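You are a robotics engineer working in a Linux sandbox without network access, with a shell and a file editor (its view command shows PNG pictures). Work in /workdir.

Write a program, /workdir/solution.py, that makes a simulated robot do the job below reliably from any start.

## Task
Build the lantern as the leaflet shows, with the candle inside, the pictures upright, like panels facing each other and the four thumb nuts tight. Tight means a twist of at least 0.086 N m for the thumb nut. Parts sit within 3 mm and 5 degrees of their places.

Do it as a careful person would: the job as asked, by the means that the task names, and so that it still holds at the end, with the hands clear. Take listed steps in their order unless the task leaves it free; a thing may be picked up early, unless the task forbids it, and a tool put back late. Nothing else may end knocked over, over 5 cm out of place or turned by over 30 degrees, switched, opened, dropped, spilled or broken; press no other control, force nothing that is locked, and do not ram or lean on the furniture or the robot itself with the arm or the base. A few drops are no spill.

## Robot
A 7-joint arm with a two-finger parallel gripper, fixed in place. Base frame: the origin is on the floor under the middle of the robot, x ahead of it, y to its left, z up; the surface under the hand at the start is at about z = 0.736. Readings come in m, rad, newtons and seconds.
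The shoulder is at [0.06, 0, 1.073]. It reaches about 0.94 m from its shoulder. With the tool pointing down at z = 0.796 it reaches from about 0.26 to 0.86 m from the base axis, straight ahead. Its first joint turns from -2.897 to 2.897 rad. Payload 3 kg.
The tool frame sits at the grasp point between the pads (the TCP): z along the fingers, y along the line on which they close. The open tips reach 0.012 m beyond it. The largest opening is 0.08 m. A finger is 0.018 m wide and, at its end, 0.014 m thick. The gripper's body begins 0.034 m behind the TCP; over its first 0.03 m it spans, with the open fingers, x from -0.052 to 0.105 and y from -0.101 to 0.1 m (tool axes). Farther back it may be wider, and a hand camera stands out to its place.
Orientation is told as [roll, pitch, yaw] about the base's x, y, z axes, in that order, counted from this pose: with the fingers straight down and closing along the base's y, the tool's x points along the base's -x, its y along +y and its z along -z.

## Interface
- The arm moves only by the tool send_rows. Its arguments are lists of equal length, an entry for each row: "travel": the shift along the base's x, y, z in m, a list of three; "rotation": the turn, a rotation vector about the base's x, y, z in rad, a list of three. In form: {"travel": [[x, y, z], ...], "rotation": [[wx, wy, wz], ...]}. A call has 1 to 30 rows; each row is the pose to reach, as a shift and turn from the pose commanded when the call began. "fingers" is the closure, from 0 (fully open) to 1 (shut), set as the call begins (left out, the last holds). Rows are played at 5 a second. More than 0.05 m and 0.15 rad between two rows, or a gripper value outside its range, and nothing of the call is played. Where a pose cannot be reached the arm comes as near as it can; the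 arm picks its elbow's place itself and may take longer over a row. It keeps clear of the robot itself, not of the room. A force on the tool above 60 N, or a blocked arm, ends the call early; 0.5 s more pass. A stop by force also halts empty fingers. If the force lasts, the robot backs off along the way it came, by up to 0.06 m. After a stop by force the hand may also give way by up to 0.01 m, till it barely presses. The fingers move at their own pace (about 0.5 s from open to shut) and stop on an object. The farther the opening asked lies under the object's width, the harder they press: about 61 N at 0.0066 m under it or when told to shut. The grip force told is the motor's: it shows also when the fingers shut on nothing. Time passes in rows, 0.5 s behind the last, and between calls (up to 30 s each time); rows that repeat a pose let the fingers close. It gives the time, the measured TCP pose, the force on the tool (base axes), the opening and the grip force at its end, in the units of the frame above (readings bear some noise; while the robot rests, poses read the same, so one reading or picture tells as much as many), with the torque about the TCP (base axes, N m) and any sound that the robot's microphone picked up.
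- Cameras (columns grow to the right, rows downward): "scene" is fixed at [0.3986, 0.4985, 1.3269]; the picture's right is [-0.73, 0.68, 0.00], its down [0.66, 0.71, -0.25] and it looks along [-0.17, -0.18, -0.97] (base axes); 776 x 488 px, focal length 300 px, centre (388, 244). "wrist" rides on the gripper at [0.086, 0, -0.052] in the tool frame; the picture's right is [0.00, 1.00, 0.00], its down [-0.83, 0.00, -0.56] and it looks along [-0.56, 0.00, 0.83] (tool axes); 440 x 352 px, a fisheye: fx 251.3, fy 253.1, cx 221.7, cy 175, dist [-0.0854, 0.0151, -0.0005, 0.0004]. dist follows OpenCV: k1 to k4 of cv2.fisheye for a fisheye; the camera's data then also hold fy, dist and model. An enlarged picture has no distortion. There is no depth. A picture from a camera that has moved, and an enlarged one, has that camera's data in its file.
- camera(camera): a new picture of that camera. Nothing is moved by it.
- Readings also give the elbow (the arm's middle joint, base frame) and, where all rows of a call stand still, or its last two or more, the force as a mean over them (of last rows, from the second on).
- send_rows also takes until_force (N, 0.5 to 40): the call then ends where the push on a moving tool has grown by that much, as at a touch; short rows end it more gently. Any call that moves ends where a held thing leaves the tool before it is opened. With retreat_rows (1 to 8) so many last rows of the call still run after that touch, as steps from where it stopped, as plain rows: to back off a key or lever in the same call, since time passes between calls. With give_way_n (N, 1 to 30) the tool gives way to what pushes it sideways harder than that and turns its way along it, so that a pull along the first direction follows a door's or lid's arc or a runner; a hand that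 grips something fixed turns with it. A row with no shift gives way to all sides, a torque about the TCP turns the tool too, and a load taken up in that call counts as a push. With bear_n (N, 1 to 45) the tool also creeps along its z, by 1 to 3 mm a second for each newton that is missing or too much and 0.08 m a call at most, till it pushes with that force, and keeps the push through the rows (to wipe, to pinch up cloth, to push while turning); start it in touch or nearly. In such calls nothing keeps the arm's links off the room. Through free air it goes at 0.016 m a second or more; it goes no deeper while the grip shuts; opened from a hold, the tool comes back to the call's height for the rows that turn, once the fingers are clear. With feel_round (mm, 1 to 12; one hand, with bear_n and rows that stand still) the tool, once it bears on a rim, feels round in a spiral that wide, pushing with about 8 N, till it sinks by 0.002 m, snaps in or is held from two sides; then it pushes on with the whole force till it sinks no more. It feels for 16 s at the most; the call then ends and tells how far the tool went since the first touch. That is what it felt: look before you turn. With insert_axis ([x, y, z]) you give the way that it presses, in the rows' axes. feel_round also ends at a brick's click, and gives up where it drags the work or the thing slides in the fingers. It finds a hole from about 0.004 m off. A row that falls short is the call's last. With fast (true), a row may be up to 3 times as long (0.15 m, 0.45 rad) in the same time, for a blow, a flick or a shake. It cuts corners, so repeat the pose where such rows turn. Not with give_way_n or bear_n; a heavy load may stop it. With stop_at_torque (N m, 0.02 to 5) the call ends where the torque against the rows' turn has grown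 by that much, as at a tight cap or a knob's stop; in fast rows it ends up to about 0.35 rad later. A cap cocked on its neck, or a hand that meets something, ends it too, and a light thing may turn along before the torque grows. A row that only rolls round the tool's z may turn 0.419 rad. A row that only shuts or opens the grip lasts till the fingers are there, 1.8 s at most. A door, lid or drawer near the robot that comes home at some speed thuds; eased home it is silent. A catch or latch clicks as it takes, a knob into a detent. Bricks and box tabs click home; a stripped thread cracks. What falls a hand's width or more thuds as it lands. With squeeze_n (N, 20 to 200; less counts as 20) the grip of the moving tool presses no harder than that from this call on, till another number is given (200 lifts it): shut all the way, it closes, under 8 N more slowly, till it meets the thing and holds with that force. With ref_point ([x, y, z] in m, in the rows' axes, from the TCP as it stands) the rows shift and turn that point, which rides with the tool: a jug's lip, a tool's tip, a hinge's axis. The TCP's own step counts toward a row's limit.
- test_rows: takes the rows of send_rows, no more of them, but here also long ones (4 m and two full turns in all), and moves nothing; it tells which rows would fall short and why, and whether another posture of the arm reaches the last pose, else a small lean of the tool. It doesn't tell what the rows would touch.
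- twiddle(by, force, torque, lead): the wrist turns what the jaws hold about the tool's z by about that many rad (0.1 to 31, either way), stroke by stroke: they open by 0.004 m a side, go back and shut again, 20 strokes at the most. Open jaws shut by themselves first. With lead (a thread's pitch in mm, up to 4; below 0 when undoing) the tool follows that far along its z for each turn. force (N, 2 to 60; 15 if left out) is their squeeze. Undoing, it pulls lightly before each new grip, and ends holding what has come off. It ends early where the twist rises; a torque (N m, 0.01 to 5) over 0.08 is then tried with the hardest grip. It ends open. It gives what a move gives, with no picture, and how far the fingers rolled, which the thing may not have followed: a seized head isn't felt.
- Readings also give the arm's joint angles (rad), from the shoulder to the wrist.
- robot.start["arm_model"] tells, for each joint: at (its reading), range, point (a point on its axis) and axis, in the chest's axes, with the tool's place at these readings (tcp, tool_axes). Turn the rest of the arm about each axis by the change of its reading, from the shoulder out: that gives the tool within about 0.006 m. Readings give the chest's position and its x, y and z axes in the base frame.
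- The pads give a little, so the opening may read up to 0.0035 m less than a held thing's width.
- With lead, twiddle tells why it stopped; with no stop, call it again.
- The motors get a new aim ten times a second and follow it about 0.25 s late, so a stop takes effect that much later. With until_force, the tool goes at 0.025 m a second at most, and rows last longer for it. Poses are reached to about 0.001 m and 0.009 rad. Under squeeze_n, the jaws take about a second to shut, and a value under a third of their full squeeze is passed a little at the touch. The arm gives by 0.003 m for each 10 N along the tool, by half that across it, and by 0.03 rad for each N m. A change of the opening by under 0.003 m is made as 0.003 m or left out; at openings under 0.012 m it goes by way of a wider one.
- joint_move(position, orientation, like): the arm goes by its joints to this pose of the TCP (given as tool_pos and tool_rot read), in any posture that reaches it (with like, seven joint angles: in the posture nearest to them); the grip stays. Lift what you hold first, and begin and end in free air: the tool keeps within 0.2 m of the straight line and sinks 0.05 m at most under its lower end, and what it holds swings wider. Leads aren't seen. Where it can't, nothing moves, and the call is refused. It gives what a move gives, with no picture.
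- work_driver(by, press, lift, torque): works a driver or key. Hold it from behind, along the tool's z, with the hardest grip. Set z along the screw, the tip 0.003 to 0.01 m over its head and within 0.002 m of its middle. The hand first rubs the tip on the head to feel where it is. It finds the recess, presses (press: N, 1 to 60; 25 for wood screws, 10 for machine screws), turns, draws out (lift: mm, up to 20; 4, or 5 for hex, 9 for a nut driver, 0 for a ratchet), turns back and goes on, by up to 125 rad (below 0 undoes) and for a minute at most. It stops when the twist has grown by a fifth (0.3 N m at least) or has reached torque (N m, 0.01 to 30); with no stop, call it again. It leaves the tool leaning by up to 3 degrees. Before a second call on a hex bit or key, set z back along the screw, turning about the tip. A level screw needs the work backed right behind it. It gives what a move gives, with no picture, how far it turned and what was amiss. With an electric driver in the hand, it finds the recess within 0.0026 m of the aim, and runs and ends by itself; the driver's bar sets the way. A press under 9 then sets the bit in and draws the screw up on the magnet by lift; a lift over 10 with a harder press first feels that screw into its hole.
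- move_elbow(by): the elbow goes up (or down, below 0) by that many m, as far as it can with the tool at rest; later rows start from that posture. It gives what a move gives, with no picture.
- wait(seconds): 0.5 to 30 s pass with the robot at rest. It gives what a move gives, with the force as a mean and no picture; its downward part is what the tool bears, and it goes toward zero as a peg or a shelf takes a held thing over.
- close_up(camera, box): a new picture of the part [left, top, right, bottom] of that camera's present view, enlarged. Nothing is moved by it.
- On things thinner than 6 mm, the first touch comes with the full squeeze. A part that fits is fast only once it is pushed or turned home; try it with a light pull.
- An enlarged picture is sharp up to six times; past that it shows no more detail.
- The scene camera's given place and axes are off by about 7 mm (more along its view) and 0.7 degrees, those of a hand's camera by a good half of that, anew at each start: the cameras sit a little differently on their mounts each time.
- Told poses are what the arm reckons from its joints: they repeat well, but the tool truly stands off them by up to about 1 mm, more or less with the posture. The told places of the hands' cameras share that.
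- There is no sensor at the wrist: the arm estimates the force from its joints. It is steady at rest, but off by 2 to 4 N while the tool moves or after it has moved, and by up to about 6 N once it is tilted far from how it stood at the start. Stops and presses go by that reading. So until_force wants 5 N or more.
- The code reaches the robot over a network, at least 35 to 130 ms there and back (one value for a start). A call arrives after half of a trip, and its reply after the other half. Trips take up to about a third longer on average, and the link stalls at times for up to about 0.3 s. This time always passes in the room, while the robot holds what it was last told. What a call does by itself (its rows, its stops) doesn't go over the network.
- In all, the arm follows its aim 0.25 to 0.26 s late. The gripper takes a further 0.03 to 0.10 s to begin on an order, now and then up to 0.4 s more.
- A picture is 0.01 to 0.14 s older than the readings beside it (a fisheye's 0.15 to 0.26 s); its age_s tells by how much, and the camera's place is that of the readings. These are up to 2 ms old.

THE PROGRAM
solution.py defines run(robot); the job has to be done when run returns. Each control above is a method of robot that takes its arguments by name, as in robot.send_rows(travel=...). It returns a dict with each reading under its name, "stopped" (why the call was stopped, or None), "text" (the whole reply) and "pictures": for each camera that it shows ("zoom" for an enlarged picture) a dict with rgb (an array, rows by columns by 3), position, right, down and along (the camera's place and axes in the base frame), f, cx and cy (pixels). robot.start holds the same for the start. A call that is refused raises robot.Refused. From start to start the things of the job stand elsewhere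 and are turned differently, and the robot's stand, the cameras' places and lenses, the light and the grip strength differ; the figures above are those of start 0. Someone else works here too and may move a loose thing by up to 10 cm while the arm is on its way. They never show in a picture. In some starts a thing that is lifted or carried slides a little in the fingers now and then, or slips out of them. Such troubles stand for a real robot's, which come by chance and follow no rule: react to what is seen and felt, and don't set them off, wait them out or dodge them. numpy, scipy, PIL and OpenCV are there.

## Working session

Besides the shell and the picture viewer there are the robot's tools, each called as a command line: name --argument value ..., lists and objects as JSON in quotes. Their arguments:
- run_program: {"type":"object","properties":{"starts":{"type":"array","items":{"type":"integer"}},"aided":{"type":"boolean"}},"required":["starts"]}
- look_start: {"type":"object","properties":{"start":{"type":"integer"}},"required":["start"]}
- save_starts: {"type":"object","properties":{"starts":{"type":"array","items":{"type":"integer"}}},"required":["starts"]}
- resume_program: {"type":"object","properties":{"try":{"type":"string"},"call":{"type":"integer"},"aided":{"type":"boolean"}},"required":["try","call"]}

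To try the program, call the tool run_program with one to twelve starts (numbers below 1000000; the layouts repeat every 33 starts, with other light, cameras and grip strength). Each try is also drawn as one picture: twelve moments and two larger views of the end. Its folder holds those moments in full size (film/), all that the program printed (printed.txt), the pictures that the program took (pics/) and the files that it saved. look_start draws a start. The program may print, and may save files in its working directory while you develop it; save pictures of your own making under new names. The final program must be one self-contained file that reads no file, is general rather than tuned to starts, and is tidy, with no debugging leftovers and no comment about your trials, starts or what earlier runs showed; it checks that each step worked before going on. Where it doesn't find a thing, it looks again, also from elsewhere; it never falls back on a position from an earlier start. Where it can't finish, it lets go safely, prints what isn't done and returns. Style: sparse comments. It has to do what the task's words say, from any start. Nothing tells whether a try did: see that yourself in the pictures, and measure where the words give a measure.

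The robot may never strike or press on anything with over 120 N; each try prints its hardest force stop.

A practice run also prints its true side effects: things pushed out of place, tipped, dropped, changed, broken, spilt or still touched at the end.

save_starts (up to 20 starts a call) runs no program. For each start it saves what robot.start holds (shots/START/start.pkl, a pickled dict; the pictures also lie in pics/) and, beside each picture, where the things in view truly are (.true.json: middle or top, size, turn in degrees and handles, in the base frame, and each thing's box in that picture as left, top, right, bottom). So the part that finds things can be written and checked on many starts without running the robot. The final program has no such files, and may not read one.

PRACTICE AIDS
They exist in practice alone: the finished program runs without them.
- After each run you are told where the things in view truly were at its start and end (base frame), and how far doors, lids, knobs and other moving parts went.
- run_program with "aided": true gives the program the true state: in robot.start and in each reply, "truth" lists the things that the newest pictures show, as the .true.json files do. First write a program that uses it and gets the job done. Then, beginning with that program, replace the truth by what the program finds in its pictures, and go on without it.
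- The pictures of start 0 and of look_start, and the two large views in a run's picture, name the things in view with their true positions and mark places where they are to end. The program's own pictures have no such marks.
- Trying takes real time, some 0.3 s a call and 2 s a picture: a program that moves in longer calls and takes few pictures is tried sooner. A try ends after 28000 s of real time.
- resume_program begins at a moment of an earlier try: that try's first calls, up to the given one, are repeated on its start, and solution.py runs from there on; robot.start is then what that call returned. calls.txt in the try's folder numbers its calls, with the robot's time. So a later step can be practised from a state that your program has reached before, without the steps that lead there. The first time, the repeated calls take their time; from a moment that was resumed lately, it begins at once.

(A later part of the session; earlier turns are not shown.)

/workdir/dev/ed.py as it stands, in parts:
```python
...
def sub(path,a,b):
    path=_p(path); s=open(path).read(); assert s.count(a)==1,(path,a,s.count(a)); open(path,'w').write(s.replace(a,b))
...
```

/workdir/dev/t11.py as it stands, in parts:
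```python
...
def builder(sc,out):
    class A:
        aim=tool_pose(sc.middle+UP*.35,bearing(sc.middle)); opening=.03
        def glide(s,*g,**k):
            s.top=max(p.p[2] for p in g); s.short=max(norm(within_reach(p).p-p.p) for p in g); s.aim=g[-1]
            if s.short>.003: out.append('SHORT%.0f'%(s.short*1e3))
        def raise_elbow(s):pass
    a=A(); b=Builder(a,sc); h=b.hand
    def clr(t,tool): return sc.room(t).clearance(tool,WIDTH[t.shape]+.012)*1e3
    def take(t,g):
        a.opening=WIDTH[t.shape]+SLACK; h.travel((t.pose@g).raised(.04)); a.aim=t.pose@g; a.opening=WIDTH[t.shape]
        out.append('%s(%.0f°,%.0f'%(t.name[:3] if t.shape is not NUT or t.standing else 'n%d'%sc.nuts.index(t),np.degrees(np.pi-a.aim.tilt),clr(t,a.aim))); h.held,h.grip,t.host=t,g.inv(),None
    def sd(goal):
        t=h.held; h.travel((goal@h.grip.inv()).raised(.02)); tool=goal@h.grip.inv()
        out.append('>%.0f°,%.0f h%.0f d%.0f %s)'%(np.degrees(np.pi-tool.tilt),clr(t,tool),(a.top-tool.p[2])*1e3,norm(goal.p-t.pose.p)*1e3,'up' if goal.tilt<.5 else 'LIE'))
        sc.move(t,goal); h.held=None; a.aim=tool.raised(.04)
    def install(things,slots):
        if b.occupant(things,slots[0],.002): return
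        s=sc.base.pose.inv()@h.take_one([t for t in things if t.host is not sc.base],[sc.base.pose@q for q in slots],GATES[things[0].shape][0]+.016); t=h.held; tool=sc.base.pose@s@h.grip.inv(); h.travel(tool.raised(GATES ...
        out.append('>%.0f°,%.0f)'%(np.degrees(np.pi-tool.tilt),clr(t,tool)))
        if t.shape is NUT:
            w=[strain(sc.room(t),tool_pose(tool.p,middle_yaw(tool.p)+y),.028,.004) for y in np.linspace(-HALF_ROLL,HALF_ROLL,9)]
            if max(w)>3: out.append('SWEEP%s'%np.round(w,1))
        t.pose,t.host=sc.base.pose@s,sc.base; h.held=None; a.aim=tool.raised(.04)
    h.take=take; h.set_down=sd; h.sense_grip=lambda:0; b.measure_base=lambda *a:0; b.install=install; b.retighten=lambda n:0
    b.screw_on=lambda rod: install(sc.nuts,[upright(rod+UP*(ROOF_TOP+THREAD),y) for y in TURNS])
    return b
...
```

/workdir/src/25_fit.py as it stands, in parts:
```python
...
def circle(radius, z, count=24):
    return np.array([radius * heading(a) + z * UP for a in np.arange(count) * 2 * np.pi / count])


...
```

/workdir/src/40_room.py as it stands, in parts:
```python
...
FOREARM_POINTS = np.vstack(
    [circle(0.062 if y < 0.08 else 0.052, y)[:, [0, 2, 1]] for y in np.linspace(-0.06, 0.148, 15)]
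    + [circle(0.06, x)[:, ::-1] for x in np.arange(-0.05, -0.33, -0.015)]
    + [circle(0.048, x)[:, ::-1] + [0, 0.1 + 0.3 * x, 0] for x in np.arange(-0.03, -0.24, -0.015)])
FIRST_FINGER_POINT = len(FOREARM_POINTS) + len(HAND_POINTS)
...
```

```bash
cd /workdir; cat src/50_hand.py src/55_site.py
```

```text
# ---------------------------------------------------------------- picking and placing

TURNS = np.arange(24) * np.pi / 12
SLANTS = np.arange(-4, 5) * 0.19
GRIP_HEIGHT = {POST: POST_LENGTH - 0.008, PANEL: PANEL_HEIGHT - 0.009, ROOF: 0.036, CANDLE: 0.039, NUT: 0.0145,
               BASE: 0.148, LANTERN: POST_TOP + 0.036}
SIDE_GRIP = {POST: POST_LENGTH - 0.02, CANDLE: 0.03, NUT: 0.013}
WIDTH = {POST: 0.02, PANEL: 0.003, ROOF: 0.023, CANDLE: 0.038, NUT: 0.017, BASE: 0.006, LANTERN: 0.023}
SLACK, AWKWARD = 0.014, 1.4
TCP = np.zeros((1, 3))


def span(shape, grip):
    """How far the jaws must be apart to go round a thing."""
    return 2 * np.abs(grip.into(shape.corners)[:, 1]).max() if shape is NUT else WIDTH[shape]


def grip_at(point, yaw, tilt):
    return tool_pose(point, yaw, heading(yaw + QUARTER) * tilt)


def top_grips(shape, most_tilt):
    """Tool poses in the frame of a standing thing, each with a cost."""
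    yaws = {POST: TURNS[::6], PANEL: TURNS[::12], ROOF: TURNS[::6], LANTERN: TURNS[::6]}.get(shape, TURNS)
    tilts = np.arange(-most_tilt, most_tilt + 0.01, 0.1)
    return [(grip_at(UP * GRIP_HEIGHT[shape], yaw, tilt), 2 * abs(tilt)) for yaw in yaws for tilt in tilts]


def side_grips(shape, slants, skews=(0,)):
    """Grips of a lying thing; with a positive slant and no skew the hand comes from over its top end."""
    grips, lying = [], on_its_side(shape)
    for side, slant, skew in grid([1, -1], slants, skews):
        along = SIDE_GRIP[shape] + 0.007 * np.sin(slant) * (skew == 0)
        tool = grip_at(lying.out(UP * along), bearing(side * lying.axis) + skew, side * slant)
        lowest = 0.012 * np.cos(slant) + 0.009 * abs(np.sin(slant)) + 0.002
        cost = 0.3 * (skew != 0) + 0.5 * abs(np.sin(2 * skew))
        grips.append((lying.inv() @ tool.at_height(max(tool.p[2], lowest)), cost))
    return grips


def any_grips(thing):
    if thing.standing:
        return top_grips(thing.shape, 0.6)
    return side_grips(thing.shape, SLANTS, TURNS[:12] if thing.shape is NUT else [0])


def rod_grips(rods):
    return [(tool_pose(rod + UP * GRIP_HEIGHT[BASE], bearing(rod) + side, heading(bearing(rod) + QUARTER) * lean),
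             abs(lean - 0.05)) for rod in rods for side in (QUARTER, -QUARTER) for lean in (0.05, 0.1, 0.15)]


def strain(room, tool, opening, rise=0.04, daring=0.0):
    """How awkward a tool pose is; infinite if the arm cannot take it and go up from there."""
    cost = effort(tool)
    if cost == np.inf:
        return cost
    clearance = room.clearance(tool, opening)
    brushing = room.brushing(tool, opening) if daring and clearance == 0 else 1
    if clearance < MARGINS[0] and brushing > daring:
        return np.inf
    tightness = 0.004 / clearance if clearance else 5 + 30 * brushing
    return tightness + max(cost, effort(tool.raised(rise))) + 0.3 * (np.pi - tool.tilt) ** 2


def least_strain(room, shape, pose, grips):
    return min(cost + strain(room, pose @ grip, span(shape, grip) + SLACK) for grip, cost in grips)


def handier_end(room, post):
    """Either end of a lying post can count as its top."""
    ends = post.pose, post.pose.turned(UP * np.pi, post.middle)
    return min(ends, key=lambda pose: least_strain(room, POST, pose, any_grips(post)))


def hemmed_in(room, thing):
    covered = room.chart.read(room.layers[2], thing.corners).max() > thing.pose.p[2] + 0.02
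    return covered or least_strain(room, thing.shape, thing.pose, any_grips(thing)) > AWKWARD


class Hand:
    def __init__(self, arm, scene):
        self.arm, self.scene = arm, scene
        self.held, self.grip, self.origin = None, None, None
        self.doubts, self.dice = 0, np.random.default_rng(0)

    def travel(self, goal):
        """Goes up, across and down to the goal, no higher than it must."""
        arm, start = self.arm, self.arm.aim
        if norm((goal.p - start.p)[:2]) < 0.006 and norm(turn_of(goal.R @ start.R.T)) < 0.05:
            return arm.glide(goal)
        room, routes = self.scene.room(self.held), []
        load = self.grip.out(np.vstack([self.held.shape.points, self.held.shape.corners])) if self.held else TCP
        straight, aside = between(start, goal, 0.01), unit(np.cross(UP, goal.p - start.p))
        for offset in (0, 0.04, -0.04, 0.08, -0.08) if self.held is self.scene.base else (0,):
            via = straight[len(straight) // 2].shifted(offset * aside)
            path = between(start, via, 0.02) + between(via, goal, 0.02)
            z, ceiling = max(start.p[2], goal.p[2], room.z + 0.05), room.z + 0.36
            while z < ceiling and any(room.clearance(pose.at_height(z), arm.opening, load) < 0.014 for pose in path):
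                z += 0.01
            stops = [start, via, goal] if offset else [start, goal]
            routes.append((z + 0.1 * abs(offset), [pose.at_height(z) for pose in stops]))
        arm.glide(*min(routes, key=lambda route: route[0])[1], goal)
        arm.raise_elbow()

    def plan(self, thing, grips, goals, rise=0.04, then=()):
        """The best grip of a thing and the best of its goals, where one of the later grips should work."""
        room, opening = self.scene.room(thing), WIDTH[thing.shape] + SLACK
        if thing is self.held:
            picks = [(0, self.grip.inv())]
        else:
            daring = 0.1 * max(0, self.doubts - 1)
            picks = [(strain(room, thing.pose @ grip, span(thing.shape, grip) + SLACK, daring=daring)
                      + cost + self.doubts * self.dice.random() / 4, grip) for grip, cost in grips]
        later = self.scene.later_room(thing) if then else None
        outlook = cache(lambda goal: min(5, least_strain(later, thing.shape, goal, then)) if then else 0)
        goals, least, best = sorted(goals, key=lambda g: g[1]), np.inf, None
        for pick, grip in sorted(picks, key=lambda p: p[0])[:24]:
            for goal, cost in goals:
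                if pick + cost + 0.15 >= least:
                    break
                total = pick + cost + strain(room, goal @ grip, opening - 0.004, rise)
                if total < least and total + outlook(goal) < least:
                    least, best = total + outlook(goal), (grip, goal)
        return best

    def take(self, thing, grip):
        arm, shape = self.arm, thing.shape
        arm.open_to(span(shape, grip) + SLACK)
        over, views = (thing.pose @ grip).raised(0.04), []
        sideways = min((over.raised(0.01).turned(UP * yaw) for yaw in (1.2, -1.2)), key=effort)
        for tool in [sideways] * (shape is PANEL) + [over]:
            self.travel(tool)
            views.append(arm.look(thing.corners))
        free = sliding(shape, thing.pose, 0.006)
        pose, share = fit(shape, thing.pose, views, free, self.scene.shapes(thing), shape.middle)
        if share < STILL_THERE:
            raise Trouble(f"the {thing.name} is not where it was")
        self.scene.move(thing, pose)
        arm.align((pose @ grip).raised(0.032))
        if arm.lower((pose @ grip).p[2]) > 0.002:
            raise Trouble(f"the hand met something at the {thing.name}")
        arm.shut(40 if shape is CANDLE else 200)
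        if not WIDTH[shape] - 0.002 < arm.opening < span(shape, grip) + 0.004:
            raise Trouble(f"the fingers missed the {thing.name}")
        self.held, self.origin, thing.host, tool = thing, pose, None, arm.locate()
        if not thing.standing and arm.opening < WIDTH[shape] + 0.002:
            pose = pose.turned(UP * wrap(bearing(tool.R[:, 1]) + QUARTER - bearing(pose.axis), np.pi), tool.p)
        self.grip = tool.inv() @ pose

    def sense_grip(self):
        """Measures how the held thing sits, allowing for a slide in the fingers."""
        arm, shape = self.arm, self.held.shape
        views, pivot = [arm.look((arm.tool @ self.grip).out(shape.corners), 0.012).in_hand()], self.grip.into(TCP[0])
        rocking = np.array([0.015, 0.004 if shape is PANEL else 0.03, 0.03]) * (shape not in (NUT, CANDLE))
        play = 0.0007 if shape is PANEL else 0.002
        grip, share = fit(shape, self.grip, views, freedoms(play, 0.001, play, *rocking), pivot=pivot, step=0.0008)
        wide = freedoms(0.008 * (shape is not PANEL), 0.001, 0.012, 0.2 * (shape is BASE), 0.25)
        if shape is NUT:
            wide = np.vstack([freedoms(0.004, 0.002, 0.005), turning(grip.R.T[:2], 0.5)])
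        slid = fit(shape, grip, views, wide, pivot=pivot, tries=8)[0]
        narrow = freedoms(play / 2, 0.001, play / 2, *rocking)
        slid, slid_share = fit(shape, slid, views, narrow, pivot=pivot, step=0.0008)
        if max(share, slid_share) < STILL_THERE:
            raise Trouble(f"the {self.held.name} slipped")
        self.grip = slid if slid_share > share + 0.06 else grip
        self.scene.move(self.held, arm.tool @ self.grip)

    def lift(self, height):
        self.arm.glide(self.arm.aim.raised(height), step=0.015)

    def let_go(self):
        self.arm.open_to(self.arm.opening + SLACK - 0.004)
        self.held = None

    def slide_in(self, goal, gates):
        """Lowers the held part to its goal, past each height where it can catch, and tells how far it stays short."""
        arm, tool = self.arm, goal @ self.grip.inv()
        arm.align(tool.raised(gates[0] + 0.005), self.grip.p, 0.0005)
        for height, limit in [(gate - 0.0022, 0.001) for gate in gates] + [(-0.0005, 0.0028)]:
            radii = [0.0035, 0.0025, 0.0015]
            while arm.lower(tool.p[2] + height) > limit:
                if not radii:
                    return arm.tool.p[2] - tool.p[2]
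                arm.wiggle(radii.pop())
        return 0

    def set_down(self, goal):
        arm, thing = self.arm, self.held
        self.travel((goal @ self.grip.inv()).raised(0.02))
        if arm.tool.out(MOUNT.p)[2] > goal.p[2] + 0.02:
            with contextlib.suppress(Trouble):
                self.sense_grip()
        tool = goal @ self.grip.inv()
        arm.glide(tool.raised(0.01))
        arm.lower(tool.p[2] - 0.001, 15)
        self.let_go()
        self.scene.move(thing, goal)
        self.lift(0.04)

    def put_away(self):
        """Frees the hand: a panel goes back into the rack, anything else onto the table."""
        thing = self.held
        if thing.shape is PANEL:
            slot = upright(self.origin.out(UP * SLOT / 2), self.origin.yaw).raised(-SLOT / 2)
            self.travel((slot @ self.grip.inv()).raised(SLOT + 0.02))
            if self.slide_in(slot, [SLOT]) > SLOT / 2:
                raise Trouble("the panel does not go into the rack")
            self.let_go()
            thing.pose, thing.host = self.origin, self.scene.rack
            self.lift(0.04)
        else:
            self.set_down(thing.shape in SIDE_GRIP and self.plan_move([thing])[2] or self.origin)

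    def plan_standing(self, thing):
        shape = thing.shape
        goals = [(upright(place, yaw), cost) for place, cost in self.scene.stands(thing) for yaw in TURNS]
        grips = any_grips(thing) if thing.standing else side_grips(shape, SLANTS[4:])
        then = top_grips(shape, 0.1)[::4] if shape is CANDLE else top_grips(shape, 0)
        return self.plan(thing, grips, goals, then=then)

    def plan_lying(self, thing):
        if thing.standing and thing is not self.held:
            return None
        lying, spots = on_its_side(thing.shape), self.scene.free_spots(thing)
        goals = [(upright(place, yaw) @ lying, cost) for place, cost in spots for yaw in TURNS[::2]]
        return self.plan(thing, any_grips(thing), goals, then=side_grips(thing.shape, SLANTS[6:8]))

    def plan_move(self, things):
        for planner, thing in itertools.product([self.plan_standing, self.plan_lying], things):
            plan = planner(thing)
            if plan:
                return thing, *plan
        return None, None, None

    def move_one(self, things):
        """Stands one of these things in the open or else lays it there, and tells which."""
        thing, grip, goal = self.plan_move(things)
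        if thing:
            self.take(thing, grip)
            self.lift(0.03)
            self.sense_grip()
            if norm(turn_of(self.grip.R @ grip.R)) > 0.08:
                goal = self.plan_move([thing])[2] or goal
            self.set_down(goal)
        return thing

    def take_one(self, things, goals, rise):
        """Takes one of some like things in a grip that suits one of the goals, and tells which goal."""
        grips = top_grips(things[0].shape, 0 if things[0].shape is NUT else 0.4)
        for _ in range(5):
            for thing in things:
                plan = thing.standing and self.plan(thing, grips, [(goal, 0) for goal in goals], rise)
                if plan:
                    self.take(thing, plan[0])
                    return plan[1]
            if things[0].shape not in SIDE_GRIP or not self.move_one(things):
                break
        raise Trouble(f"there is no way to take a {things[0].name}")


# ---------------------------------------------------------------- where to build

EASY_REACH = 0.38, 0.75
RIM = BASE.points[BASE.points[:, 2] == 0][::2]


def ways_to(scene, thing):
    """Maps with a bit for each good grip of a thing, set where the base's plate and its rods leave that grip free."""
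    chart, room = scene.chart, scene.room(*[other for other in scene.things if other is not scene.rack])
    grips = any_grips(thing) if thing.stray else top_grips(thing.shape, 0.2)
    options = [(thing.pose @ grip, span(thing.shape, grip) + SLACK, cost) for grip, cost in grips]
    costs = np.array([cost + strain(room, tool, opening) for tool, opening, cost in options])
    good = np.flatnonzero(costs <= min(max(AWKWARD, costs.min() + 0.5), 9))
    free = np.ones((max(1, len(good)), 2, chart.size, chart.size), bool)
    for layers, i in zip(free, good):
        points = robot_points(*options[i][:2])
        for layer, height in zip(layers, (PLATE, ROD_TOP)):
            layer[tuple(chart.cells(points[points[:, 2] < scene.z + height + 0.007]).T[::-1])] = False
            layer &= morph(layer, cv2.MORPH_ERODE, 0.012)
    return np.packbits(free, 0).swapaxes(0, 1)


def choose_site(scene, may_park):
    """The best pose for the base, with its rods in easy reach and no part cut off, or None if it is there.

    Parking it out of easy reach for a while can free a part that lies behind it."""
    base, chart, steps = scene.base, scene.chart, np.arange(-32, 33) * 0.01
    moves = grid(steps, steps, np.arange(-8, 9) * 0.1)

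    def placed(points):
        turned = (points[:, 0] + 1j * points[:, 1]) * np.exp(1j * (base.pose.yaw + moves[:, 2:]))
        return base.pose.p[:2] + moves[:, None, :2] + np.dstack([turned.real, turned.imag])

    bother = {thing: np.clip(least_strain(scene.room(thing), thing.shape, thing.pose, any_grips(thing)) - AWKWARD, 0, 8)
              for thing in scene.beside_base() if thing.stray}
    gaps = scene.room(base, *[thing for thing in bother if bother[thing] < 0.3 and base.shape is BASE]).gaps
    moves = moves[(chart.read(np.minimum(gaps, scene.inland), base.pose.p[:2] + moves[:, :2]) > 0.06) | ~moves.any(1)]
    gap, inland = chart.read(np.array([gaps, scene.inland]), placed(RIM)).min(2)
    shift, reach = norm(moves[:, :2]) + 0.1 * np.abs(moves[:, 2]), norm(placed(RODS) - SHOULDER[:2])
    stretch = (np.abs(reach - np.clip(reach, *EASY_REACH)).max(1) / 0.027) ** 6
    if may_park and max(bother.values(), default=0) > 4:
        stretch = np.where((shift > 0) & (reach.min(1) < 0.79), np.minimum(stretch, 4), stretch)
    cramped = 0.015 / np.clip(gap, 1e-4, 0.05) + 0.008 / np.clip(inland + 0.005, 1e-4, 0.06)
    cost = stretch + shift + (shift > 0) * (0.6 + cramped)
    best = np.argsort(cost)[:10000]
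    moves, cost = moves[best], cost[best]
    rim, rods = placed(RIM), placed(RODS)
    for thing in scene.beside_base():
        low, high = ways_to(scene, thing)
        by_base = by_lantern = np.bitwise_and.reduce(chart.read(high, rim), 2).any(0)
        if all(post.host is not base for post in scene.posts):
            by_base = np.bitwise_and.reduce(np.dstack([chart.read(low, rim), chart.read(high, rods)]), 2).any(0)
        cost += ~by_lantern * 0.25 + ~by_base * bother[thing] if thing in bother else ~by_lantern * 8
    x, y, spin = moves[cost.argmin()]
    return upright(base.pose.p + [x, y, 0], base.pose.yaw + spin) if x or y or spin else None
```

```bash
cd /workdir; sed -i 's/b.retighten=/b.tighten=/' dev/t11.py; cp src/40_room.py /tmp/40_old.py
PYTHONPATH=dev python3 - <<'E'
from ed import *
sub('40','circle(0.062 if y < 0.08 else 0.052, y)','circle(0.07 if y < 0.08 else 0.06, y)')
sub('40','[circle(0.06, x)[:, ::-1] for','[circle(0.07, x)[:, ::-1] for')
sub('40','circle(0.048, x)','circle(0.056, x)')
E
cat dev/off.py | head -30; dev/build.sh e0; cd dev; time OMP_NUM_THREADS=1 timeout 560 python3 t11.py 0 1 2 3 4 5 6 7 8 9 10 11 12 13 14 15 16 17 18 19 20 21 22 23 25 26 27 28 29 30 31 32
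```

```text
from viz import *
SHAPES={k:v for k,v in list(globals().items()) if isinstance(v,Shape)}
def _nm(s): return next((k for k,v in SHAPES.items() if v is s),None)
def ck(path):
    class U(pickle.Unpickler):
        def persistent_load(s,n): return globals()[n]
    d,cal,aim,lens=U(open(path,'rb')).load(); sc=Scene.__new__(Scene); vars(sc).update(d); sc.arm=None; sc.site=None
    for t in sc.things:
        if not hasattr(t,'host'): t.host=sc.rack if t.name in('post','panel') else None
    return sc
def dump(sc,path):
    d=dict(vars(sc)); d.pop('arm'); d.pop('views',0)
    class P(pickle.Pickler):
        def persistent_id(s,o): return _nm(o) if isinstance(o,Shape) else o.__name__ if any(o is c for c in (Thing,Pose,Chart)) else None
    with open(path,'wb') as f: P(f).dump((d,None,None,None))
def plot(sc,extra=()):
    h=sc.room().heights; im=cv2.applyColorMap(np.uint8(np.clip(np.sqrt(h/.28)*255,0,255)),cv2.COLORMAP_VIRIDIS); im[(sc.inland<0)&(h==0)]=0
    c=tuple(int(v) for v in (SHOULDER[:2]-sc.chart.corner)/CELL)
    for r in (.38,.78): cv2.circle(im,c,int(r/CELL),(255,255,255),1)
    for pts in extra: cv2.polylines(im,[sc.chart.cells(pts)],True,(0,0,255),2)
    return im[::-1][40:-40,40:-40].copy()
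if __name__=='__main__':
    for s in S:
        L,V,T,K,pts=get(s); setcal(V,Pose())
        class A:
            tool=Pose()
            def shut(s,n):pass
            def look(s,*a): return V[-1]
        Scene.find_rack=lambda s:(K,V[3:5]); Scene.survey=lambda s:V[5:-1]
        sc=Scene(A()); dump(sc,f'/workdir/scenes/{s}.pkl'); print(s,len(sc.nuts))
1 14 moves 21 early cacan1n3 tight 6 SHORT20
0 18 moves 21 early baca tight 6 
3 19 moves 24 early bacaca tight 4 
2 33 moves 23 early can0n2n3baca tight 7 
4 25 moves 21 early n1n3baca tight 5 
5 15 moves 20 early ca tight 4 
7 12 moves 19 early ca tight 7 SHORT6
6 28 moves 23 early can0n1baca tight 6 
8 37 moves 23 early n0n1n2n3baca tight 6 
9 28 moves 23 early can2baca tight 5 
10 21 moves 22 early baca tight 4 
11 25 moves 22 early can2baca tight 5 
12 30 moves 25 early n2bacan0n1baca tight 6 
13 37 moves 23 early n0n1n2n3baca tight 5 SHORT4
14 22 moves 23 early ban0n1n3baca tight 6 
15 21 moves 23 early n3baca tight 4 
16 21 moves 22 early n2baca tight 5 
17 17 moves 22 early n1n3baca tight 7 
18 12 moves 19 early ca tight 4 
19 15 moves 20 early can0n3 tight 5 
21 26 moves 23 early n2n3baca tight 5 
20 40 moves 24 early can0n2n3baca tight 4 
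23 15 moves 19 early can2 tight 5 
22 16 moves 21 early can0n2 tight 4 
25 21 moves 22 early baca tight 4 
26 25 moves 22 early n2bacan0 tight 7 
28 15 moves 21 early ca tight 4 SHORT12
27 20 moves 22 early can0n2 tight 6 
29 34 moves 24 early can0n1n2baca tight 6 SHORT9 SHORT9
30 41 moves 28 early n3bacan0n2n3bacan0 tight 5 
31 22 moves 23 early n1n2n3baca tight 5 
32 19 moves 21 early baca tight 5 
real	6m16.398s
user	12m19.576s
sys	0m2.994s
```

```bash
cd /workdir; cp src/40_room.py /tmp/40_new.py; cd dev; FULL=1 OMP_NUM_THREADS=1 timeout 200 python3 t11.py 1 28 29 30; cd ..; cp /tmp/40_old.py src/40_room.py; dev/build.sh e0; cd dev;  FULL=1 OMP_NUM_THREADS=1 timeout 200 python3 t11.py 1 28 29 30; cd ..; cp /tmp/40_new.py src/40_room.py; dev/build.sh e0; cat dev/build.sh; cat dev/e0.py; cat dev/hooks.py
```

```text
1 14 SHORT20 can(11°,4>11°,22 h130 d261 up) can(0°,22>0°,14) n1(11°,4>11°,34 h135 d134 LIE) n3(11°,8>11°,34 h35 d117 LIE) | n0(0°,4>90°,2 h30 d263 up) n1(11°,22>79°,4 h60 d303 up) n2(0°,4>90°,2 h40 d250 up) n3(11°,22>79°,4 h50 d240 up) 
28 15 can(0°,8>0°,14) | pos(0°,22 SHORT12>0°,8) n2(11°,14>79°,4 h60 d230 up) n0(0°,8>0°,34 h96 d107 LIE) n0(44°,19>46°,4 h60 d294 up) n1(33°,8>33°,22 h103 d139 LIE) n1(11°,22>79°,4 h60 d261 up) n3(0°,34>0°,34 h116 d172 LIE) n3(11°,22>79°,4 h60 d277 up) 
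29 33 SHORT9 can(11°,4>11°,22 h172 d401 up) n0(11°,4>11°,8 h135 d50 LIE) n1(11°,14>11°,22 h125 d185 LIE) n2(0°,8>0°,2 h126 d337 LIE) bas(3°,34>3°,34 h25 d110 up) can(0°,22>0°,14) | pan(2°,34 SHORT9>0°,22) n0(11°,8>79°,4 h30 d188 up) n1(22°,14>68°,2 h60 d220 up) n2(44°,19>46°,4 h30 d388 up) n3(11°,22>11°,22 h155 d122 LIE) n3(11°,14>79°,4 h50 d270 up) 
30 39 n3(22°,4>22°,14 h94 d143 LIE) bas(9°,34>9°,22 h25 d20 up) can(0°,34>0°,14 h62 d252 up) n0(22°,22>22°,14 h34 d111 LIE) n2(0°,34>0°,4 h56 d376 LIE) n3(11°,14>11°,8 h75 d66 LIE) bas(9°,22>9°,34 h35 d232 up) can(0°,14>0°,14) n0(11°,4>11°,2 h145 d347 LIE) | n2(44°,14>46°,4 h30 d328 up) n3(11°,4>79°,4 h40 d242 up) n0(0°,8>0°,14 h46 d316 LIE) n0(11°,8>79°,4 h40 d226 up) n1(0°,8>0°,14 h36 d48 LIE) n1(11°,14>79°,4 h40 d281 up) 
28 14 can(0°,8>0°,14) | pos(0°,22 SHORT12>0°,8) n2(11°,14>79°,4 h60 d230 up) n0(0°,8>0°,34 h96 d107 LIE) n0(44°,19>46°,4 h60 d294 up) n1(11°,8>11°,22 h125 d136 LIE) n1(11°,22>79°,4 h60 d301 up) n3(0°,34>0°,34 h116 d172 LIE) n3(11°,22>79°,4 h60 d277 up) 
1 16 SHORT15 can(11°,8>11°,22 h100 d260 up) can(0°,34>0°,14) n1(11°,4>11°,34 h135 d134 LIE) n3(11°,8>11°,34 h35 d117 LIE) | n0(0°,4>90°,2 h30 d263 up) n1(11°,22>79°,4 h60 d303 up) n2(0°,4>90°,2 h40 d250 up) n3(11°,22>79°,4 h50 d240 up) 
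29 33 n0(11°,4>11°,8 h135 d44 LIE) n1(11°,8>11°,34 h35 d185 LIE) n2(11°,4>11°,8 h135 d355 LIE) bas(3°,34>3°,34 h25 d100 up) can(11°,8>11°,22 h172 d401 up) can(0°,22>0°,14) | pan(2°,34 SHORT9>0°,22) n0(11°,4>79°,4 h30 d186 up) n1(11°,8>79°,4 h30 d176 up) n2(44°,14>46°,4 h30 d386 up) n3(22°,22>22°,28 h114 d152 LIE) n3(11°,14>79°,4 h30 d297 up) 
30 40 n3(22°,4>22°,14 h94 d143 LIE) bas(9°,34>9°,22 h25 d20 up) can(0°,34>0°,14 h62 d252 up) n0(22°,22>22°,14 h34 d111 LIE) n2(0°,34>0°,4 h56 d376 LIE) n3(11°,14>11°,8 h75 d66 LIE) bas(9°,22>9°,34 h35 d232 up) can(0°,14>0°,14) n0(0°,4>0°,8 h146 d367 LIE) | n2(44°,14>46°,4 h30 d328 up) n3(11°,4>79°,4 h40 d242 up) n0(0°,8>0°,14 h46 d326 LIE) n0(11°,8>79°,4 h40 d226 up) n1(0°,8>0°,14 h36 d48 LIE) n1(11°,14>79°,4 h40 d281 up) 
#!/bin/sh
cd /workdir
if [ -z "$1" ]; then cat src/*.py > solution.py; else cat src/*.py dev/hooks.py dev/$1.py > solution.py; fi
python3 -m py_compile solution.py


import pickle as _pk, time as _tm, traceback as _tb, sys as _sys
np.set_printoptions(suppress=True,linewidth=200,precision=4)
TRUTH=[[]]; LOG=[]; FITS=[]; TAG=['']; _F=open('log.txt','w'); _T0=_tm.time(); NCALL=[0]; EXTRA={}
SHAPES=dict(BASE=BASE,POST=POST,ROOF=ROOF,CANDLE=CANDLE,NUT=NUT,PANEL=PANEL,RACK=RACK,FULL_RACK=FULL_RACK)
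SHAPES.update({k:v for k,v in list(globals().items()) if isinstance(v,Shape)})
def log(*a): print('[%d %.0fs]'%(NCALL[0],_tm.time()-_T0),*a,file=_F,flush=True)
def mm(v): return np.round(np.array(v)*1e3,1).tolist()
def tru(T,n): return [x for x in T if n in x['name']]
_shoot=Arm.shoot
def _sh(self,box):
    v=_shoot(self,box); v.n=len(LOG)
    LOG.append(dict(jpg=cv2.imencode('.jpg',v.rgb,[cv2.IMWRITE_JPEG_QUALITY,97,cv2.IMWRITE_JPEG_SAMPLING_FACTOR,cv2.IMWRITE_JPEG_SAMPLING_FACTOR_444])[1],f=v.f,cx=v.centre[0]+.5,cy=v.centre[1]+.5,position=v.told.p,right=v.told.R[:,0],down=v.told.R[:,1],along=v.told.R[:,2],opening=v.opening,tag=TAG[0],call=NCALL[0],box=list(box)))
    EXTRA['cal']=(self.correction.p,self.correction.R)
    return v
Arm.shoot=_sh
def _nm(s): return next((k for k,v in SHAPES.items() if v is s),None)
_fit=fit
def fit(shape,pose,views,free,others=(),pivot=(0,0,0),**k):
    r=_fit(shape,pose,views,free,others,pivot,**k); who=_sys._getframe(1).f_code.co_name
    if 'measure_base' in _sys._getframe(1).f_code.co_qualname: who='measure_base'
    if shape is FULL_RACK and len(views)>7: log('  rackshare %.2f'%r[1])
    if len(views)<8 and not who.startswith('<') and who!='find_rack':
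        FITS.append(dict(shape=_nm(shape),start=(pose.p,pose.R),pose=(r[0].p,r[0].R),share=r[1],views=[v.n for v in views],hand=norm(views[0].tool.p)==0,who=who,free=free,pivot=pivot,k=k,others=[(_nm(s),p.p,p.R) for s,p in others]))
        if who!='measure_base' or r[1]>.3: log('  fit#%d'%(len(FITS)-1),who,_nm(shape),'%.2f'%r[1],mm(r[0].out(pivot)-pose.out(pivot)),mm(turn_of(r[0].R@pose.R.T)))
    return r
class _Spy:
    def __init__(s,r):
        s._r=r; s.start=dict(r.start)
        if 'wrist' not in s.start.get('pictures',{}): s.start['pictures']={'wrist':_pk.load(open('/workdir/shots/0/start.pkl','rb'))['pictures']['wrist']}
    def __getattr__(s,n):
        f=getattr(s._r,n)
        if n in('start','Refused'): return f
        def g(**k):
            NCALL[0]+=1; r=f(**k)
            if r.get('truth'): TRUTH[0]=r['truth']; EXTRA.setdefault('truths',[]).append((NCALL[0],r['truth']))
            if 'tool_pos' in r:
                o={a:(round(b,3) if isinstance(b,float) else b) for a,b in k.items() if a not in('travel','rotation')}
                if (r['stopped'] and 'as much as was asked' not in r['stopped']) or n!='send_rows' or 'squeeze_n' in o or 'bear_n' in o: log('   ',n,o,'stop:',(r['stopped'] or '')[:(50 if 'until_force' in k else 250)],'F',r['contact_force'],'T',r['ft_torque'],'w',r['grip_width'],r['text'].split(']]')[-1][:400].replace('\n',' ') if not r['stopped'] and n!='twiddle' else '')
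                for key in r:
                    if key not in('stopped','text','time','tool_pos','tool_rot','contact_force','mean force','ft_torque','grip_width','finger_force','joint angles','elbow','truth','pictures','chest position','chest axes','strokes') and not key.startswith(('joints allow','stopped')): log('    KEY',key,r[key])
                if abs(r['joint angles'][2])>1.0: log('    q',r['joint angles'])
                EXTRA.setdefault('texts',[]).append((NCALL[0],r['text']))
            return r
        return g
def _trace(cls,name,show=None):
    if not hasattr(cls,name): return
    f=getattr(cls,name)
    def g(self,*a,**k):
        if not show: log(name,*[x.name for x in a if isinstance(x,Thing)])
        try: r=f(self,*a,**k)
        except Exception as e:
            if not hasattr(e,'seen'): log('TROUBLE',name,e if isinstance(e,Trouble) else 'BUG '+_tb.format_exc()); e.seen=1
            raise
        if show: show(self,r,*a,**k)
        return r
    setattr(cls,name,g)
for _c in (Builder,Hand,Scene):
    for _n,_v in list(vars(_c).items()):
        if callable(_v) and _n not in('shapes','room','add','travel','plan','sense_grip','measure_base','__init__','load','free_spots','move','match','taken','sightings','let_go','withdraw','take_one','gaps','plan_standing','plan_move','lift','occupant','measure_stud','insert','plan_lying','later_room','stands','shadows','look_at_base','steps','check','centre_on','follow_lantern','measure','loose','measure_grooves','target','slide_in','release','free_hand','move_one','survey','run_down','beside_base','match_any_turn','looks_like_nut','candidates','base_grips','start_thread','inspect'): _trace(_c,_n)
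def _s(self,r,goal,point=(0,0,0),tolerance=1):
    if tolerance<.0007: log('    ALIGNED tool-axes',mm((self.tool.out(point)-goal.out(point))@goal.R),mm(turn_of(self.tool.R@goal.R.T)@goal.R)); self._g=(goal,point)
_trace(Arm,'align',_s)
def _m(self,r,z,*g,**k): log('    LOWER short %.1f at %.1f'%(r*1e3,(self.tool.p[2]-z)*1e3),self.reply['contact_force'])
_trace(Arm,'lower',_m)
def _f(self,r,*g,**k):
    if hasattr(self,'_g'): goal,points=self._g; log('    WIGGLED',g,mm((self.tool.out(points)-goal.out(points))@goal.R))
_trace(Arm,'wiggle',_f)
def _sg(self,r,*a):
    t=self.held; T=tru(TRUTH[0],t.name)
    if not T: return
    x=min(T,key=lambda x:norm(t.middle-x['centre']))
    log('    GRIP',t.name,'mid',mm(self.grip.out(t.shape.middle)),'true-est',mm((x['centre']-t.middle)@self.arm.tool.R))
_trace(Hand,'sense_grip',_sg)
_trace(Builder,'centre_on',lambda s,r,*a: log('    GAP',mm(r)))
_trace(Scene,'sightings',lambda s,r,t,rest,per,z: log('    sight',t.name,'tilt %.1f dz %.3f'%(rest.tilt,z-s.z),[round(float(x[1]),2) for x in r]))
_trace(Scene,'inspect',lambda s,r,t,g: log('    inspect',t.name,mm(g.out(t.shape.middle)),'%.2f'%r[1],'err',mm(min([norm(r[0].out(t.shape.middle)-x['centre']) for x in tru(TRUTH[0],t.name)],default=0))))
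def _mt(s,r,t,*a):
    if _sys._getframe(2).f_code.co_name in('look_again','__init__'): log('    match',t.name,'%.2f'%r[1],mm(r[0].out(t.shape.middle)-t.middle))
_trace(Scene,'match',_mt)
def _dump(sc):
    d=dict(vars(sc)); d.pop('arm'); d.pop('views',0)
    class P(_pk.Pickler):
        def persistent_id(s,o): return _nm(o) if isinstance(o,Shape) else o.__name__ if any(o is c for c in (Thing,Pose,Chart)) else None
    with open('ck%d.pkl'%NCALL[0],'wb') as f: P(f).dump((d,sc.arm.correction,sc.arm.aim,{k:v for k,v in sc.arm.lens.items() if k!='rgb'}))
def restore(robot,run,call):
    class U(_pk.Unpickler):
        def persistent_load(s,n): return globals()[n]
    d,cal,aim,lens=U(open('/workdir/runs/%s/ck%d.pkl'%(run,call),'rb')).load()
    a=Arm(robot); a.correction,a.aim,a.lens=cal,aim,lens; sc=Scene.__new__(Scene); vars(sc).update(d); sc.arm=a; NCALL[0]=call
    return Builder(a,sc)
def _ck(cls,name):
    f=getattr(cls,name)
    def g(self,*a,**k):
        _dump(self.scene); r=f(self,*a,**k); _dump(self.scene); return r
    setattr(cls,name,g)
for _n in('install','screw_on','bring_base','tighten'): _ck(Builder,_n)
def _p(self,r,thing,*a,**k):
    log('  plan',thing.name,None if not r else 'tilt %.2f/%.2f clear %.3f/%.3f'%(np.pi-(thing.pose@r[0]).tilt,np.pi-(r[1]@r[0]).tilt,*[self.scene.room(thing).clearance(t@r[0],WIDTH[thing.shape]+.01) for t in(thing.pose,r[1])]))
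_trace(Hand,'plan',_p)
_si=Scene.__init__
def _init(self,arm):
    _si(self,arm); T=arm.robot.start.get('truth')
    log('scene z %.4f'%self.z,'nuts',len(self.nuts),'cal',mm(arm.correction.p),mm(turn_of(arm.correction.R)))
    EXTRA['scene']=dict(z=self.z,middle=self.middle,facing=self.facing,fixed=self.fixed,inland=np.float32(self.inland),things=[(t.name,_nm(t.shape),t.pose.p,t.pose.R) for t in self.things])
    if T: log('errors',[(t.name,round(float(1e3*min([norm(t.middle-x['centre']) for x in tru(T,t.name)],default=0)),1))[1] for t in self.things])
Scene.__init__=_init
_run=run
def main(robot): _run(robot)
def run(robot):
    try: main(_Spy(robot))
    except Exception as e: log(_tb.format_exc()); print('EXC',repr(e))
    finally: _pk.dump(dict(views=LOG,fits=FITS,truth=robot.start.get('truth'),**EXTRA),open('log.pkl','wb'))

_wr=Arm.wrench
def _w(self):
    def rel():
        T=TRUTH[0]; ro=tru(T,'roof')
        if not ro: return np.zeros(2)
        n=min(tru(T,'nut'),key=lambda x:norm(self.tool.p-x['centre'])); return np.array([ro[0]['yaw']-n['yaw'],ro[0]['yaw']])
    a=rel(); q=self.reply['joint angles'][6]; _wr(self); self.locate(); log('    WRENCH nut/roof',(rel()-a+180)%360-180,'q7',q)
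Arm.wrench=_w
```

```bash
cd /workdir; dev/build.sh e0; du -sh runs; df -h /workdir | tail -1
```

```text
13G	runs
/dev/vda        252G   15G   67G  18% /
```

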